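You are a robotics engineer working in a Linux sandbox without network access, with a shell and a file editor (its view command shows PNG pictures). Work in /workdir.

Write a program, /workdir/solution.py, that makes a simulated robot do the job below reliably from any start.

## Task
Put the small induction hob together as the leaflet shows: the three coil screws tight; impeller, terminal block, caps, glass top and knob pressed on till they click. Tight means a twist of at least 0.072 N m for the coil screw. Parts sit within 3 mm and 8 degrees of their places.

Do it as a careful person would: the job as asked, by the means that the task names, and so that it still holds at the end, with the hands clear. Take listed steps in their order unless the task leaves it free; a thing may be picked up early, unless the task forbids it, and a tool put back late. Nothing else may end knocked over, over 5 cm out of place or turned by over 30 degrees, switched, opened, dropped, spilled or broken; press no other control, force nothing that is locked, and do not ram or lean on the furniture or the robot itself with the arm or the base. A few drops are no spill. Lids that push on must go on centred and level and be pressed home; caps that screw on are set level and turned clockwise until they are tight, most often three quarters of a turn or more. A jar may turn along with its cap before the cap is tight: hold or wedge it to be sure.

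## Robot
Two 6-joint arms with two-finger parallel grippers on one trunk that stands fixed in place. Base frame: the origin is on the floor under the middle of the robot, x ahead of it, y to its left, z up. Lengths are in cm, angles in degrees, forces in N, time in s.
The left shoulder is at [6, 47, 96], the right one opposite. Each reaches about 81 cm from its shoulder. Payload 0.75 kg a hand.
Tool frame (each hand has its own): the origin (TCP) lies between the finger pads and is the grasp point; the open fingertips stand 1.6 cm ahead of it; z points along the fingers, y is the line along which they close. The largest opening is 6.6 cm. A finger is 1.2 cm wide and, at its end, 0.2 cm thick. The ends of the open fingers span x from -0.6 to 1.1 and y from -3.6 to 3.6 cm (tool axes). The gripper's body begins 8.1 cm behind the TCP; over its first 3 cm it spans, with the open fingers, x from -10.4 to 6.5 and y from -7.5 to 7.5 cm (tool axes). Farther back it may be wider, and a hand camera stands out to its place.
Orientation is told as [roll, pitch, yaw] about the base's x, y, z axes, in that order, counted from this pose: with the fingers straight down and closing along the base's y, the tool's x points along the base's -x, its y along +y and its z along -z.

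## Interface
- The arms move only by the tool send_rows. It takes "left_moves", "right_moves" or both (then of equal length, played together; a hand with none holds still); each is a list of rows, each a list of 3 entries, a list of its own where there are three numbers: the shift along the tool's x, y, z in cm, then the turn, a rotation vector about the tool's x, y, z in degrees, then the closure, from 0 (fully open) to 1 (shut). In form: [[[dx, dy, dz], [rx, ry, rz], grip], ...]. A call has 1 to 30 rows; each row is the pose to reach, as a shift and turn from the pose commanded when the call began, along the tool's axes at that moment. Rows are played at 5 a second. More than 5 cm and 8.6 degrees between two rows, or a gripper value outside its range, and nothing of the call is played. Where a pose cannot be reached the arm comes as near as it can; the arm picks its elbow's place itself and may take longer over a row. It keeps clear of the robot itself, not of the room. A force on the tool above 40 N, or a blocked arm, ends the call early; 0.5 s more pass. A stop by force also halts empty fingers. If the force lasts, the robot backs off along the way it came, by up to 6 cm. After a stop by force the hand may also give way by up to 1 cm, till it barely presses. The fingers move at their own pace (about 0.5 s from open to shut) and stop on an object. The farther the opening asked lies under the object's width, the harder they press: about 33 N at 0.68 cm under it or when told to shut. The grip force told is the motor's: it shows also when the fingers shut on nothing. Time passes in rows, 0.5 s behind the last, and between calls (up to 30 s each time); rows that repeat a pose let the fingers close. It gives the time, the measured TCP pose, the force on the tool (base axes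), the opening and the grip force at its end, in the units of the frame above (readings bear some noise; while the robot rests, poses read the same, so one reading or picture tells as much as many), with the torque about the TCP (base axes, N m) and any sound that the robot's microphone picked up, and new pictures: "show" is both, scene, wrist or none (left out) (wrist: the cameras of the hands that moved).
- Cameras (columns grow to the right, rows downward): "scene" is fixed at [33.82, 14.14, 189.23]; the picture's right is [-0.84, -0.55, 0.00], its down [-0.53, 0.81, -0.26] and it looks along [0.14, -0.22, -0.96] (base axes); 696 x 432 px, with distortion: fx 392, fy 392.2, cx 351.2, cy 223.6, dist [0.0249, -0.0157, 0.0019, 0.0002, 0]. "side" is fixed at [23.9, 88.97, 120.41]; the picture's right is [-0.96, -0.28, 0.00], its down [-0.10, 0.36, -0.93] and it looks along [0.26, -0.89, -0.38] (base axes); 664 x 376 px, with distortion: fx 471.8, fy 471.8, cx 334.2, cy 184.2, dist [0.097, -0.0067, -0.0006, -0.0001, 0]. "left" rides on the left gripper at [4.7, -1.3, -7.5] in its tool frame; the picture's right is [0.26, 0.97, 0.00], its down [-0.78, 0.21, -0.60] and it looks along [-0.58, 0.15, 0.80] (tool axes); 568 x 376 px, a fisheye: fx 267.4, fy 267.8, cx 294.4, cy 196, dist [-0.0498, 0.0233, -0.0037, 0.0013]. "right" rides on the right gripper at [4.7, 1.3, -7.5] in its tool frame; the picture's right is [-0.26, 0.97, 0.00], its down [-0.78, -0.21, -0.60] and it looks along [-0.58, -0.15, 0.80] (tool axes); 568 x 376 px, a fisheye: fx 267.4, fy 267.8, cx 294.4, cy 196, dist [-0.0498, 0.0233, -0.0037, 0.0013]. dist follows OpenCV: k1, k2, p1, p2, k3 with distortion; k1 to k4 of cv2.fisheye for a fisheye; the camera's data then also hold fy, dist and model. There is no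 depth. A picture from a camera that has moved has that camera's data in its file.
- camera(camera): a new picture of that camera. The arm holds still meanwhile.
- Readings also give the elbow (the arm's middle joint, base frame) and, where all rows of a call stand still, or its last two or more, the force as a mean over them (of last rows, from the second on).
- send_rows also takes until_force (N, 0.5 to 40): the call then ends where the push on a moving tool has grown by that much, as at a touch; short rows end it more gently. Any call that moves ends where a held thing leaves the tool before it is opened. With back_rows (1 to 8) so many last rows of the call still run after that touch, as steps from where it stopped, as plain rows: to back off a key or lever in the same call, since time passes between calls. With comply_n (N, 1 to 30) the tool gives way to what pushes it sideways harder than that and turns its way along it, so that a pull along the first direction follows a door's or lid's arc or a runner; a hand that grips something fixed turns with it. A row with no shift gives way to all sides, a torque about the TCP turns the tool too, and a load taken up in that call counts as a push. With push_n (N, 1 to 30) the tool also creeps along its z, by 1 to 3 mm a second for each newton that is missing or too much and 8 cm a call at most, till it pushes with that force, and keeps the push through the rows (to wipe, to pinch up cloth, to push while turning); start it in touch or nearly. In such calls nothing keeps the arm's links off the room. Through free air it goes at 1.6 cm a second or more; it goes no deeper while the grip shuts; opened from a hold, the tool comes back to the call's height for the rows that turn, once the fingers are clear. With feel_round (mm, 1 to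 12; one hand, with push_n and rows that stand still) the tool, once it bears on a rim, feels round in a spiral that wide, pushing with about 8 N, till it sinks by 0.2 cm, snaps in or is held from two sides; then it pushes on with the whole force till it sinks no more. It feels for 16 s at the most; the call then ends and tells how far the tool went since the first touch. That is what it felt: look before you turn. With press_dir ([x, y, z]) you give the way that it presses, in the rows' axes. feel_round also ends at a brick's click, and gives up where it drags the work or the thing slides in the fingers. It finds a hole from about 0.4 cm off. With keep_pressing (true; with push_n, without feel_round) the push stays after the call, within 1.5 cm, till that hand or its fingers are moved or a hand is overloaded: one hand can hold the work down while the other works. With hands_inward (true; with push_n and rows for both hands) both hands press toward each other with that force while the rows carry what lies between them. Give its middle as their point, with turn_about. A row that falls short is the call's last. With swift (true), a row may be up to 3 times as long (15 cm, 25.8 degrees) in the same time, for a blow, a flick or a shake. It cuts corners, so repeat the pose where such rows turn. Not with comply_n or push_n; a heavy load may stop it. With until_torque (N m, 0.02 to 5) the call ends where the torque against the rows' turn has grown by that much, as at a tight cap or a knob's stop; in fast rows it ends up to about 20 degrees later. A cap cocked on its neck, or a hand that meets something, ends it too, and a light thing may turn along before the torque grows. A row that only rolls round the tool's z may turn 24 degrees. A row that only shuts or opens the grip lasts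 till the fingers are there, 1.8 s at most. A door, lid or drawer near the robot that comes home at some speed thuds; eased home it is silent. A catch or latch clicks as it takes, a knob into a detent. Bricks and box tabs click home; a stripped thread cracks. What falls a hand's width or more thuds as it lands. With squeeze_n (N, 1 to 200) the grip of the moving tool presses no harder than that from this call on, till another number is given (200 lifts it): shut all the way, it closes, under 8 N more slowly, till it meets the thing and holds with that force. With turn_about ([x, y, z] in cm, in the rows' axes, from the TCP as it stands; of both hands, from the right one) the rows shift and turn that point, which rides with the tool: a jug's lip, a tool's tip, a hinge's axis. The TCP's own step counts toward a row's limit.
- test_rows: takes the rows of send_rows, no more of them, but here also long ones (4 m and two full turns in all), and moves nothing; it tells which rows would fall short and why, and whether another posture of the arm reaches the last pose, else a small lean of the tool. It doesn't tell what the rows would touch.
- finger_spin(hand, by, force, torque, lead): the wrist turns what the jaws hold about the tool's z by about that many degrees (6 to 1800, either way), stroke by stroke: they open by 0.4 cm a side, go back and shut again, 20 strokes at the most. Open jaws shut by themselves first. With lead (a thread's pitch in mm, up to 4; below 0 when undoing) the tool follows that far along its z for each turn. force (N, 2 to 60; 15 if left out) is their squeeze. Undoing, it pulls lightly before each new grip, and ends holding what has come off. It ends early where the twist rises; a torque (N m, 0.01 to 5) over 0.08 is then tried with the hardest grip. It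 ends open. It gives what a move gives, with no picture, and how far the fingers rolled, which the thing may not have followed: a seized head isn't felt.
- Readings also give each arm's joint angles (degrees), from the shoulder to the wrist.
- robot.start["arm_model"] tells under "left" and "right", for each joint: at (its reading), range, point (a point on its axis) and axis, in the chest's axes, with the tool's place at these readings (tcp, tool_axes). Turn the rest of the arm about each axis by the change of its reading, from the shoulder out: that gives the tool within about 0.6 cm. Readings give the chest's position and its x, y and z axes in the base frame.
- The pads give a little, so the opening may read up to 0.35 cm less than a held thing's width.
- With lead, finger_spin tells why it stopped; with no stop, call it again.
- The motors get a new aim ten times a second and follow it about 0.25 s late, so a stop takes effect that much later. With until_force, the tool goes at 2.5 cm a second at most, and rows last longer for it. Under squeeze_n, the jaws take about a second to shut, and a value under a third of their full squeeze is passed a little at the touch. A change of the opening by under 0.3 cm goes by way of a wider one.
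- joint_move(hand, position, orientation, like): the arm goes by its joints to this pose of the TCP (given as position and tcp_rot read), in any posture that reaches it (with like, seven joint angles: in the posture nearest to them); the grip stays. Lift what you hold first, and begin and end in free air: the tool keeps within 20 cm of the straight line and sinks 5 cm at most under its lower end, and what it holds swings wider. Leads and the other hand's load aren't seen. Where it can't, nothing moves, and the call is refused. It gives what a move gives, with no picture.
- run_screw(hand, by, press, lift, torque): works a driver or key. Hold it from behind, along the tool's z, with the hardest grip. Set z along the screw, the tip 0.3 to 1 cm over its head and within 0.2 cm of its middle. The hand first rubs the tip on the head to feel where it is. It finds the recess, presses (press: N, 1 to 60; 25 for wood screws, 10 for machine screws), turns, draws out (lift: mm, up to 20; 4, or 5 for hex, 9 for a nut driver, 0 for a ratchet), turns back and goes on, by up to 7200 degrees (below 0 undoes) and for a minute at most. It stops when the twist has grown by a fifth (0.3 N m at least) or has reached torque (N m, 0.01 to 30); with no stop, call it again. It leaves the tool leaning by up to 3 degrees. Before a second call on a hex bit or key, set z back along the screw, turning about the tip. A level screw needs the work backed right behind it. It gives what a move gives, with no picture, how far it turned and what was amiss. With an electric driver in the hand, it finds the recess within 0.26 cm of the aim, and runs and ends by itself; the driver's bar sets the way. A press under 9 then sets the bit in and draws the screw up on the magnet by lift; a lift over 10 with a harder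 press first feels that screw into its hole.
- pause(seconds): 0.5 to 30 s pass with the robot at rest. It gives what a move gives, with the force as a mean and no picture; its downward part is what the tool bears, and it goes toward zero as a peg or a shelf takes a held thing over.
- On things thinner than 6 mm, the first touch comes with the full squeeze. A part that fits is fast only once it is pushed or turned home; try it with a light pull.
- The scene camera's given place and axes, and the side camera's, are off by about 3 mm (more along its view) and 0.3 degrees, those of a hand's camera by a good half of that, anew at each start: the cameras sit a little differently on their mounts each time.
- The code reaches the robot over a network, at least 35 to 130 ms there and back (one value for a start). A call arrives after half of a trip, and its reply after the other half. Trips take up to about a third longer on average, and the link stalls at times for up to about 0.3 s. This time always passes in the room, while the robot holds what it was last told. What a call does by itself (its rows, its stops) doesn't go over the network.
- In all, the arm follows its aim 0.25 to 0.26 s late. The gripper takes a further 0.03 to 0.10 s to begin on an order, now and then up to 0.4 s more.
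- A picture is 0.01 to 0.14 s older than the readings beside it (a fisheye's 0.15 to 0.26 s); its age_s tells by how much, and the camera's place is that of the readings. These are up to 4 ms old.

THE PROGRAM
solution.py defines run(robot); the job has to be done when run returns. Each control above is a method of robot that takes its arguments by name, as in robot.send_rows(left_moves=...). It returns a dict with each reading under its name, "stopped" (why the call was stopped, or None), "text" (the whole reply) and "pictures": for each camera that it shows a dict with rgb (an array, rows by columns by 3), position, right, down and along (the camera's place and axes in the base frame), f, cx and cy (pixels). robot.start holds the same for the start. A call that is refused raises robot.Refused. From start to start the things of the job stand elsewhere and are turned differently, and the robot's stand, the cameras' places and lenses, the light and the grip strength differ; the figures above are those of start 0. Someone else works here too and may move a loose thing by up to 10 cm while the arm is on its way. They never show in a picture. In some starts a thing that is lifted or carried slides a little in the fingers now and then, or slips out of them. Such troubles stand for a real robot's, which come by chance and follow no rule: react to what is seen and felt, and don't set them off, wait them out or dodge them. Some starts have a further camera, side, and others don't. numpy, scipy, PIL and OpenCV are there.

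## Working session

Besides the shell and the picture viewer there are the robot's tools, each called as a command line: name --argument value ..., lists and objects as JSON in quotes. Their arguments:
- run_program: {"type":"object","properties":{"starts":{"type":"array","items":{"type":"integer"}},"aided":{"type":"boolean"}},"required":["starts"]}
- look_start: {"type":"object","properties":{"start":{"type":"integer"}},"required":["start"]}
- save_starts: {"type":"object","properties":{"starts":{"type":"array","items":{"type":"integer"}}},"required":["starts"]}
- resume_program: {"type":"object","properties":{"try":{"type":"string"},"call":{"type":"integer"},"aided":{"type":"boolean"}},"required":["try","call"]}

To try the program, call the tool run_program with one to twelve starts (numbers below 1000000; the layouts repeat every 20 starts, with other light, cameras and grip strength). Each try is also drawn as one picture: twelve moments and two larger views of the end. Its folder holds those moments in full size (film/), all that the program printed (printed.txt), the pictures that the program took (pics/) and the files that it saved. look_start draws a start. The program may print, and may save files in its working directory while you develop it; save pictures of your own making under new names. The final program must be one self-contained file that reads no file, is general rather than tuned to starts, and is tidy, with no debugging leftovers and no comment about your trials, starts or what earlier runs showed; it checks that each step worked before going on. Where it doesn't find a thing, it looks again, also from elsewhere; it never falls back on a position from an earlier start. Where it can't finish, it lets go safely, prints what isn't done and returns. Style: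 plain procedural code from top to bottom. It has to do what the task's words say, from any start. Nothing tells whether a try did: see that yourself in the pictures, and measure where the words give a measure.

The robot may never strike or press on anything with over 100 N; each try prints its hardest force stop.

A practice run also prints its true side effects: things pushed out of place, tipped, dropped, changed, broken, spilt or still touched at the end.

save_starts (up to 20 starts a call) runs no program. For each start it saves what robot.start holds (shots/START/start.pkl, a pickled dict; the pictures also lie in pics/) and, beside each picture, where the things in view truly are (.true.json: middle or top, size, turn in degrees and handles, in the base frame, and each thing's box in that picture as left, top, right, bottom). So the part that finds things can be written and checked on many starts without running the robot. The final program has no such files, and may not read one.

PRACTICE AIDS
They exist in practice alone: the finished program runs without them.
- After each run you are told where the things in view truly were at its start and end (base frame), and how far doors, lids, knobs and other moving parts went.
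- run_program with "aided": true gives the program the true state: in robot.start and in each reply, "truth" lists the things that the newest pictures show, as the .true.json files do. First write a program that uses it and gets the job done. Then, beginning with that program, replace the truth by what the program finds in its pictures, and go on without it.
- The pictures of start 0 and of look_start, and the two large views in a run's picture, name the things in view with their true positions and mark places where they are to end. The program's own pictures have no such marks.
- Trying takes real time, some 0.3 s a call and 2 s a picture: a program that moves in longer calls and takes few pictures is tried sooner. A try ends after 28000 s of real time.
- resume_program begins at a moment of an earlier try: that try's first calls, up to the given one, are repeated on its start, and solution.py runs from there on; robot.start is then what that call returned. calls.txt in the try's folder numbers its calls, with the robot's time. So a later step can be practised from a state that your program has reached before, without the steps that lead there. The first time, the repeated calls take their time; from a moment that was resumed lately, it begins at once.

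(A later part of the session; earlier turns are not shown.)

View /tmp/a.png

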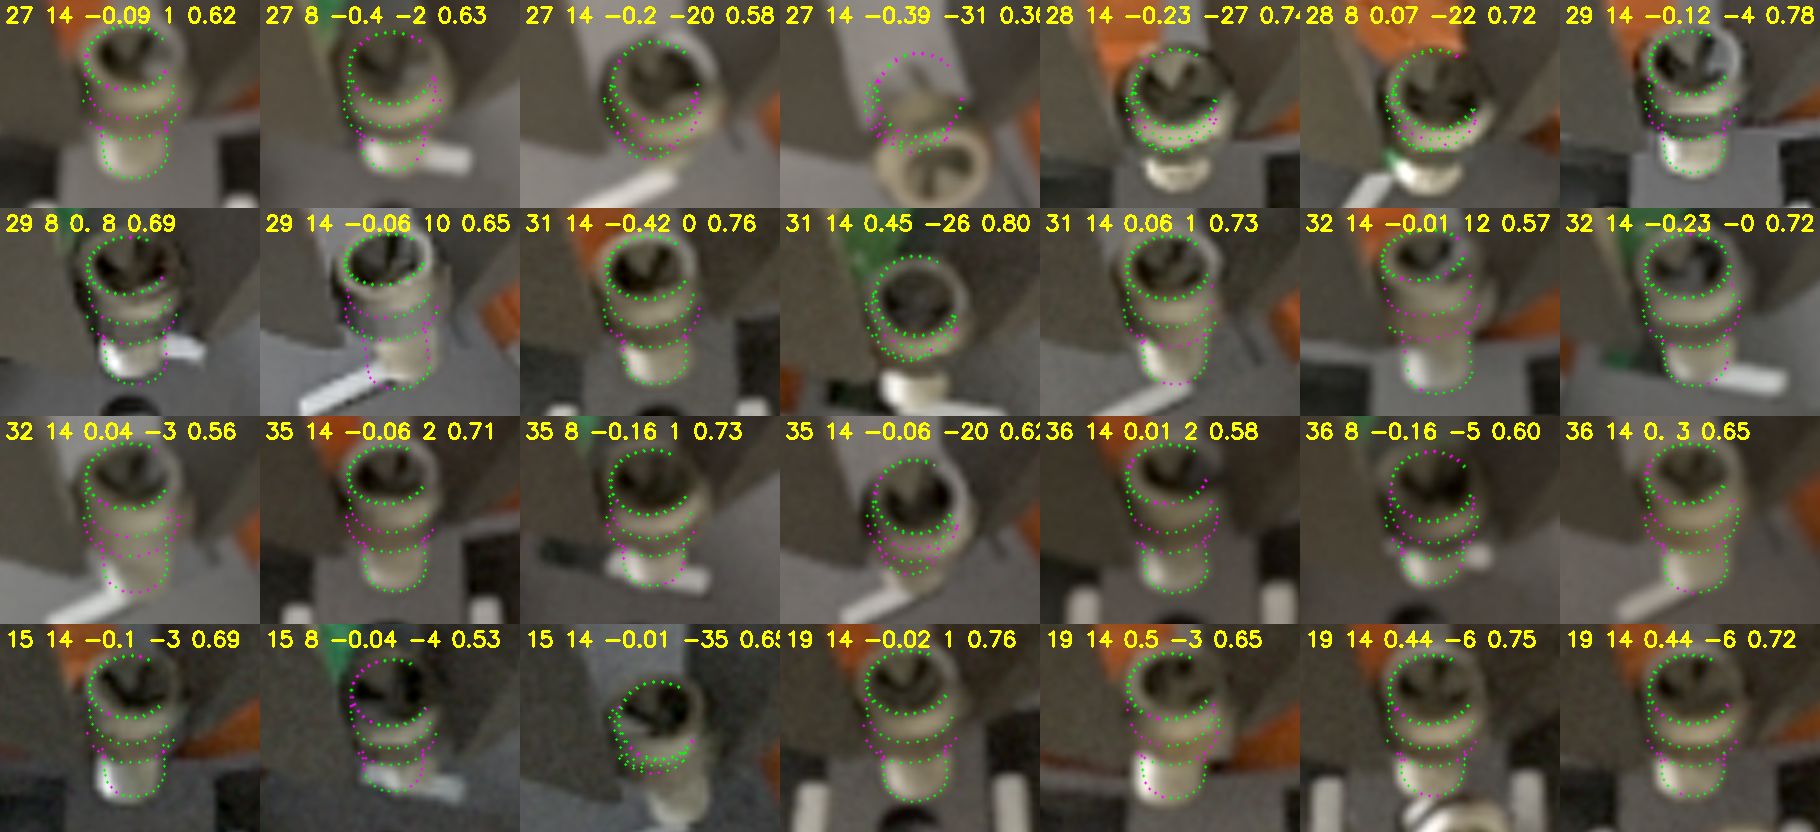

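```bash
cd /workdir && cat mk.sh && wc -l src/* && cat src/a_math.py src/b_solids.py src/b2_kit.py
```

```text
#!/bin/bash
# mk.sh [harness] : builds solution.py
cd /workdir; cat $(ls src/*.py | sed 's/b_/b1_/' | sort | sed 's/b1_/b_/') ${1:+dev/spy.py dev/$1.py} > solution.py; python -m py_compile solution.py && wc -l solution.py
    68 src/a_math.py
   137 src/b2_kit.py
   127 src/b_solids.py
   299 src/c_arm.py
   280 src/d_vision.py
   260 src/e_survey.py
   186 src/f_plan.py
   205 src/g_slide.py
   228 src/h_fit.py
   171 src/i_screws.py
   146 src/j_glass.py
    79 src/k_run.py
  2186 total
import functools
import itertools
from collections import namedtuple
from types import SimpleNamespace

import cv2
import numpy as np
from scipy.optimize import least_squares
from scipy.spatial.distance import cdist
from scipy.spatial.transform import Rotation

# ----------------------------------------------------------------------------
# Poses (4 x 4 matrices; centimetres and degrees throughout)
# ----------------------------------------------------------------------------

inv = np.linalg.inv
norm = np.linalg.norm


def shift(x=0.0, y=0.0, z=0.0):
    pose = np.eye(4)
    pose[:3, 3] = x, y, z
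    return pose


def turn(x=0.0, y=0.0, z=0.0):
    """Rotation by a rotation vector."""
    pose = np.eye(4)
    pose[:3, :3] = cv2.Rodrigues(np.radians([x, y, z]))[0]
    return pose


def nudge(six):
    """Pose from a shift and a rotation vector."""
    pose = turn(*six[3:])
    pose[:3, 3] = six[:3]
    return pose


def six_of(pose):
    """Shift and rotation vector of a pose."""
    return np.r_[pose[:3, 3], Rotation.from_matrix(pose[:3, :3]).as_rotvec(degrees=True)]


def carry(pose, points):
    return np.asarray(points, float) @ pose[:3, :3].T + pose[:3, 3]


def wrap(angle, period=360.0):
    return (angle + period / 2) % period - period / 2


def bearing(vector):
    return np.degrees(np.arctan2(vector[1], vector[0]))


def yaw_of(pose):
    return np.degrees(np.arctan2(pose[1, 0] - pose[0, 1], pose[0, 0] + pose[1, 1]))


def tilt_of(pose):
    return np.degrees(np.arccos(np.clip(pose[2, 2], -1, 1)))


def polar(radius, angle):
    return radius * np.array([np.cos(np.radians(angle)), np.sin(np.radians(angle))])


# ----------------------------------------------------------------------------
# Shapes: upright prisms with rounded corners
# ----------------------------------------------------------------------------

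# use: which edges show (t top, b bottom, s sides, r a rounded rim) and whether it hides what is behind it (o)
Solid = namedtuple("Solid", "x y hx hy corner z0 z1 yaw use")


def block(x, y, hx, hy, z0, z1, use="tbso", corner=0.0, yaw=0.0):
    return Solid(x, y, hx, hy, corner, z0, z1, yaw, use)


def drum(x, y, radius, z0, z1, use="tbso"):
    return Solid(x, y, radius, radius, radius, z0, z1, 0.0, use)


def circle(x, y, radius, z):
    return drum(x, y, radius, z, z, "t")


def moved(shape, x, y, z):
    return [solid._replace(x=solid.x + x, y=solid.y + y, z0=solid.z0 + z, z1=solid.z1 + z) for solid in shape]


def spacing(solid):
    return min(max((solid.hx + solid.hy) / 18, 0.07), 0.6)


@functools.cache
def outline(solid):
    """Points round a solid's plan, in order, and their outward normals."""
    step = spacing(solid)
    points, normals = [], []
    for side in range(4):
        out, along = polar(1, 90 * side), polar(1, 90 * side + 90)
        depth, half = (solid.hy, solid.hx) if side % 2 else (solid.hx, solid.hy)
        flat = half - solid.corner
        count = int(round(2 * flat / step))
        for i in range(count):
            points.append(out * depth + along * flat * ((2 * i + 1) / count - 1))
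            normals.append(out)
        count = int(round(solid.corner * np.pi / 2 / step))
        for i in range(count):
            normals.append(polar(1, 90 * (side + (i + 0.5) / count)))
            points.append(out * (depth - solid.corner) + along * flat + normals[-1] * solid.corner)
    spin = turn(z=solid.yaw)[:2, :2]
    return np.array(points) @ spin.T + (solid.x, solid.y), np.array(normals) @ spin.T


def edges_of(shape, eye):
    """Edges that face the eye, as rows of a point and the stretch of edge round it."""
    rows = []
    for solid in shape:
        if solid.use == "o":
            continue
        points, normals = outline(solid)
        facing = ((eye[:2] - points) * normals).sum(1) > 0
        along = normals[:, ::-1] * (-1, 1) * spacing(solid)
        for letter, z, whole in (("t", solid.z1, eye[2] > solid.z1), ("b", solid.z0, eye[2] < solid.z0)):
            if letter in solid.use:
                rows.append(np.insert(np.c_[points, along], [2, 4], [z, 0], axis=1)[facing | whole])
        if "r" in solid.use:
            out, up = polar(0.12, bearing((((eye[:2] - points) * normals).sum(1), eye[2] - solid.z1)) + np.where(facing, 90, -90))
            rows.append(np.c_[points + out[:, None] * normals, solid.z1 + up, along, 0 * up])
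        if "s" in solid.use:
            heights = np.arange(solid.z0 + 0.07, solid.z1 - 0.03, 0.1)
            rows.append(np.reshape([[x, y, z, 0, 0, 0.1] for x, y in flanks(solid, eye) for z in heights], (-1, 6)))
    return np.vstack(rows)


def flanks(solid, eye):
    """The two places where the line of sight grazes a solid's plan."""
    spin = turn(z=solid.yaw)[:2, :2]
    local = (eye[:2] - (solid.x, solid.y)) @ spin
    inner = np.array([solid.hx, solid.hy]) - solid.corner
    if norm(np.maximum(abs(local) - inner, 0)) < solid.corner + 0.2:
        return []
    centres = inner * np.array([[1, 1], [1, -1], [-1, 1], [-1, -1]])
    middle = bearing(-local)
    angles = wrap(bearing((centres - local).T) - middle)
    spread = np.degrees(np.arcsin(solid.corner / norm(centres - local, axis=1)))
    places = []
    for sign in (1, -1):
        i = np.argmax(sign * angles + spread)
        places.append(centres[i] + polar(solid.corner, middle + angles[i] + sign * (spread[i] + 90)))
    return np.array(places) @ spin.T + (solid.x, solid.y)


def hidden_by(shape, points, eye, grow):
    """Which of the points the shape, grown by a margin, hides from the eye."""
    hidden = np.zeros(len(points), bool)
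    for solid in shape:
        if "o" not in solid.use:
            continue
        to_solid = turn(z=-solid.yaw) @ shift(-solid.x, -solid.y, -(solid.z0 + solid.z1) / 2)
        start = carry(to_solid, points)
        way = carry(to_solid, eye) - start + 1e-9
        half = np.maximum(np.array([solid.hx, solid.hy, (solid.z1 - solid.z0) / 2]) + grow, 0.01)
        if solid.corner < solid.hx:
            half[:2] -= 0.3 * solid.corner
        a, b = (-half - start) / way, (half - start) / way
        enter, leave = np.minimum(a, b).max(1), np.maximum(a, b).min(1)
        if solid.corner == solid.hx == solid.hy:
            length = (way[:, :2] ** 2).sum(1)
            middle = -(start[:, :2] * way[:, :2]).sum(1) / length
            chord = np.sqrt(np.maximum(middle ** 2 - ((start[:, :2] ** 2).sum(1) - half[0] ** 2) / length, 0))
            enter, leave = np.maximum(enter, middle - chord), np.minimum(leave, middle + chord)
        hidden |= np.maximum(enter, 0) < np.minimum(leave, 1)
    return hidden


def distance_to(shape, points):
    """Distance of points from a shape, below zero inside it."""
    nearest = np.full(points.shape[:-1], np.inf)
    for solid in shape:
        if "o" in solid.use:
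            local = carry(turn(z=-solid.yaw) @ shift(-solid.x, -solid.y, -(solid.z0 + solid.z1) / 2), points)
            x, y, z = np.moveaxis(abs(local), -1, 0)
            plan = corner_distance(x - solid.hx + solid.corner, y - solid.hy + solid.corner) - solid.corner
            nearest = np.minimum(nearest, corner_distance(plan, z - (solid.z1 - solid.z0) / 2))
    return nearest


def corner_distance(a, b):
    return np.hypot(np.maximum(a, 0), np.maximum(b, 0)) + np.minimum(np.maximum(a, b), 0)


# ----------------------------------------------------------------------------
# The kit: each shape stands on its own origin, the way it sits in the hob
# ----------------------------------------------------------------------------

COIL_MIDDLE = np.array([2.5, 0.0])
FAN_MIDDLE = (9.2, -7.5)
STRIP_X, SHAFT_Y, STUD_YS = -11.8, -4.8, (5.5, 2.9)
COIL_ANGLES = (0, 120, 240)
COIL_POSTS = [COIL_MIDDLE + polar(8, angle) for angle in COIL_ANGLES]
MODULE_PEGS = [(8.0, -1.9), (2.4, 9.5)]
STRIP_PEGS = [(STRIP_X, 7.7), (STRIP_X, -7.7)]
HANDLE_X = 0.9
WALL = SimpleNamespace(x=14.38, y=11.88, top=4.8, bottom=0.9, floor=1.2)

BOARD = [block(0, 0, 19, 45, -1.2, 0, "to")]
BASE = [
    block(0, 0, WALL.x, WALL.y, WALL.bottom, WALL.top - 0.2, "r", 1.0),
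    block(0, 0, WALL.x, WALL.y, WALL.bottom, WALL.floor, "o"),
    *[block(side * WALL.x, 0, 0.12, 12, WALL.bottom, WALL.top - 0.2, "o") for side in (1, -1)],
    *[block(0, side * WALL.y, 14.5, 0.12, WALL.bottom, WALL.top - 0.2, "o") for side in (1, -1)],
    *[circle(*FAN_MIDDLE, radius, WALL.floor) for radius in (1.5, 1.78, 2.13, 2.41, 2.78, 3.05)],
    *[drum(*post, 0.66, WALL.floor, 3.6) for post in COIL_POSTS],
    *[circle(*post, 0.21, 3.6) for post in COIL_POSTS],
    *[block(*(post + polar(0.98, angle + side)), 0.5, 0.06, 3.4, 4.0, "to", yaw=angle)
      for post, angle in zip(COIL_POSTS, COIL_ANGLES) for side in (90, -90)],
    *[block(2.5, -7.5 + side * 2.9, 0.5, 0.43, WALL.floor, 2.35) for side in (1, -1)],
    *[drum(x, y, 0.2, 1.2, 1.9, "so") for x, y in ((12.2, -4.5), (6.2, -10.5), (12.2, 8.1), (12.2, 5.9))],
    *[drum(x, y, 0.6, WALL.floor, 1.45, "to") for x, y in MODULE_PEGS],
    *[drum(10.4 - x, y, 0.5, WALL.floor, 1.45, "to") for x, y in MODULE_PEGS],
    *[drum(x, y, 0.6, WALL.floor, 3.95) for x, y in STRIP_PEGS],
    *[drum(*peg, 0.23, z, z + 0.7, "s") for pegs, z in ((MODULE_PEGS, 1.5), (STRIP_PEGS, 3.95)) for peg in pegs],
    block(STRIP_X, 0, 0.6, 5.5, WALL.floor, 3.95),
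]
GLASS = [
    block(0, 0, 14.4, 12, 0.65, 2.55, "tbo", 1.2),
    *[block(HANDLE_X, side * 12.8, 2.47, 0.75, 1.2, 2.3, "to", 0.3) for side in (1, -1)],
    circle(*COIL_MIDDLE, 7.25, 2.55), circle(*COIL_MIDDLE, 7.0, 2.55), *[circle(STRIP_X, y, 0.9, 2.55) for y in STUD_YS],
    circle(STRIP_X, SHAFT_Y, 0.48, 2.55), block(STRIP_X, -0.6, 0.95, 1.68, 2.55, 2.55, "t"),
]
DRIVER = [block(0, 1.7, 1.7, 1.7, 0, 1.6, "to", 0.8), block(0, -0.8, 1.35, 0.7, 0, 2.2, "to", 0.2),
          block(0, -3.7, 0.25, 2.2, 0, 0.75, "to"), block(0, 1, 1.0, 2.0, 0, 3.3, "o")]
UPRIGHT_DRIVER = [
    drum(0, 0, 0.26, 0.05, 1.35, "bso"), drum(0, 0, 0.25, 1.35, 4.5, "so"), block(0, 0, 1.35, 1.3, 4.47, 5.5, "tbs", 1.05),
    block(0, 0, 1.68, 1.64, 6.9, 8.67, "ts", 1.25), drum(0, 0, 1.3, 4.47, 6.4, "o"), drum(0, 0, 1.62, 6.6, 9.0, "o"),
]
LYING = shift(0, -5.9, 0.42) @ turn(x=-82)
BELLY = 7.2
TERMINAL = [block(0, 0, 0.8, 1.8, 0, 1.2), block(0, 0, 0.7, 0.48, 1.2, 1.65),
            circle(0, 1.1, 0.24, 1.2), circle(0, -1.1, 0.24, 1.2)]
FAN_FRAME = [
    block(0, 0, 3.5, 3.5, 0, 0.3, "tbo", 0.4), drum(0, 0, 1.1, 0.3, 0.7), drum(0, 0, 3.3, 0.3, 1.65, "ts"),
    circle(0, 0, 3.03, 1.65), drum(0, 0, 0.2, 0.7, 1.6, "o"), circle(3, 3, 0.25, 0.3), circle(-3, -3, 0.25, 0.3),
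    *[block(*polar(3.16, angle), 0.14, 0.85, 0.3, 1.65, "o", yaw=angle) for angle in range(0, 360, 30)],
]
BAFFLE = [block(0, 0, 0.17, 3, 0.8, 2.3, "tso"), block(0, 0, 0.17, 3, 0, 0.8, "o")]
IMPELLER = [drum(0, 0, 1.2, 0.85, 1.3, "to"), drum(0, 0, 2.8, 0.1, 0.85, "o")]
STRIP = [
    block(0, 0, 1.6, 8.5, 0, 0.16, "to"), block(0, -0.6, 0.72, 1.46, 0.16, 1.38), block(0, SHAFT_Y, 0.69, 0.7, 0.16, 0.73),
    drum(0, SHAFT_Y, 0.29, 0.73, 3.8, "so"), *[drum(0, y, 0.38, 0.16, 0.6, "so") for y in STUD_YS],
    circle(0, 7.7, 0.24, 0.16), circle(0, -7.7, 0.24, 0.16),
]
MODULE = [
    block(0, 0, 3.6, 6.5, 0, 0.16, "to"), block(-0.53, -1.2, 2.15, 1.7, 0.16, 1.87),
    block(-1.43, -5, 1.6, 0.7, 0.16, 1.7), block(2.38, 4.4, 0.6, 1.4, 0.16, 1.55), drum(-0.43, 3, 1.28, 0.16, 1.0, "o"),
    circle(2.8, -5.7, 0.24, 0.16), circle(-2.8, 5.7, 0.24, 0.16),
]
CAP = [drum(0, 0, 0.6, 0, 1.08)]
SPRING = [drum(0, 0, 0.55, 0, 1.65)]
COIL = [
    drum(0, 0, 6.7, 0, 0.5, "tbo"), circle(0, 0, 2.3, 0.5), drum(0, 0, 1.5, 0.5, 1.2, "to"), circle(0, 0, 0.85, 1.2),
    *[block(*polar(7.7, angle), 1.2, 0.7, 0, 0.4, "tbo", yaw=angle) for angle in COIL_ANGLES],
    *[circle(*polar(8, angle), 0.24, 0.4) for angle in COIL_ANGLES],
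    *[block(*polar(4.5, angle), 2.3, 0.28, 0.5, 0.8, "to", yaw=angle) for angle in range(0, 360, 60)],
]
SCREW = [drum(0, 0, 0.42, 0.85, 1.17), drum(0, 0, 0.2, 0, 0.85, "o")]
HOLDER = [drum(0, 0, 0.79, 0.12, 1.5), circle(0, 0, 0.39, 1.48)]
SENSOR = [drum(0, 0, 0.7, 1.28, 1.4, "to"), drum(0, 0, 0.8, 0.82, 1.28), drum(0, 0, 0.35, 0, 0.82, "o")]
KNOB = [drum(0, 0, 1.45, 0, 1.5)]

# Weights on the logarithms of red, green and blue that tell a part's colour from the board's.
PALE, RED, WARM, ANY = (-5, 0, 5), (3, -3, 0), (3, 0, -3), None

# tip: where the fingertips go; yaws: the ways that the hand may face (None: the part may be turned at will);
# width and opening: of the jaws; lean: how far the hand may lean.
Grip = namedtuple("Grip", "tip yaws width opening lean", defaults=(35,))
ALL_ROUND = range(0, 360, 15)

# period: the turn after which it looks the same (0: round); feet: heights at which it may stand;
# rest: what it is laid out on.
Kind = namedtuple("Kind", "shape period tint grips feet rest", defaults=((), (0,), ()))


def slats(half_length, offset):
    return [block(0, side * offset, half_length, 0.25, -1, 0, "o") for side in (1, -1)]


# In the order in which they are looked for.
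KINDS = {
    "glass top": Kind(GLASS, 360, ANY),
    "base": Kind(BASE, 360, ANY),
    "coil": Kind(COIL, 120, ANY, [Grip((0, 0, 0.62), ALL_ROUND, 3.0, 3.8)], (1, 0), slats(7.4, 4.5)),
    "power module": Kind(MODULE, 360, ANY, [Grip((-0.53, -1.2, 0.7), (90, -90), 4.35, 5.3)], (1, 0), slats(2.9, 3.64)),
    "key strip": Kind(STRIP, 360, ANY, [Grip((0, -0.6, 0.4), (90, -90), 1.4, 2.3)], (1, 0), slats(1.3, 4.76)),
    "fan frame": Kind(FAN_FRAME, 180, WARM, [Grip((*polar(3.13, angle), 0.55), (angle + 90, angle - 90), 0.35, 1.4)
                                             for angle in range(0, 360, 30)]),
    "screwdriver": Kind(DRIVER, 360, ANY),
    "knob": Kind(KNOB, 0, PALE, [Grip((0, 0, 0.4), ALL_ROUND, 2.9, 3.8)]),
    "impeller": Kind(IMPELLER, 0, PALE, [Grip((0, 0, 0.9), None, 2.4, 3.2)]),
    "terminal block": Kind(TERMINAL, 180, WARM, [Grip((0, 0, 0.35), (0, 180), 3.6, 4.5), Grip((0, 0, 0.35), (90, -90), 1.6, 2.4)]),
    "air baffle": Kind(BAFFLE, 180, PALE, [Grip((0, 0, 1.1), (90, -90), 0.3, 1.4)], rest=[block(0, 0, 0.9, 3.8, 0, 0.8, "o")]),
    "sensor holder": Kind(HOLDER, 0, PALE, [Grip((0, 0, 0.85), None, 1.6, 2.4)]),
    "heat sensor": Kind(SENSOR, 0, PALE, [Grip((0, 0, 0.98), None, 1.55, 2.4)], (0.1,), [block(0, 0, 1.1, 1.1, -0.1, 0.8, "o")]),
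    "cap": Kind(CAP, 0, RED, [Grip((0, 0, 0.3), None, 1.15, 1.9)]),
    "spring": Kind(SPRING, 0, PALE, [Grip((0, 0, 0.6), None, 1.1, 1.9)]),
    "screw": Kind(SCREW, 0, PALE, [Grip((0, 0, 0.8), None, 0.8, 1.5, 14)], rest=[block(0, 0, 1, 1.5, 0, 0.5, "o")]),
}
COUNTS = {"cap": 4, "spring": 2, "screw": 3}

# The leaflet's steps inside the base: the part, its seat, and how it is made fast.
STEPS = [
    ("terminal block", (12.2, 7, WALL.floor), "click"),
    ("fan frame", (*FAN_MIDDLE, WALL.floor), "set"),
    ("air baffle", (2.5, -7.5, WALL.floor), "set"),
    ("impeller", (*FAN_MIDDLE, WALL.floor + 0.8), "click"),
    ("power module", (5.2, 3.8, 1.47), "set"),
    ("key strip", (STRIP_X, 0, 3.95), "set"),
    *[("cap", (*peg, 4.11), "click") for peg in STRIP_PEGS],
    *[("cap", (*peg, 1.63), "click") for peg in MODULE_PEGS],
    *[("spring", (STRIP_X, y, 4.11), "set") for y in STUD_YS],
    ("coil", (*COIL_MIDDLE, 3.6), "set"),
    *[("screw", (*COIL_POSTS[number], 3.5), "set") for number in (1, 0, 2)],
    *[("screwdriver", (*COIL_POSTS[number], 3.1), "drive") for number in (0, 2, 1)],
    ("sensor holder", (*COIL_MIDDLE, 4.0), "set"),
    ("heat sensor", (*COIL_MIDDLE, 4.65), "set"),
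]
```

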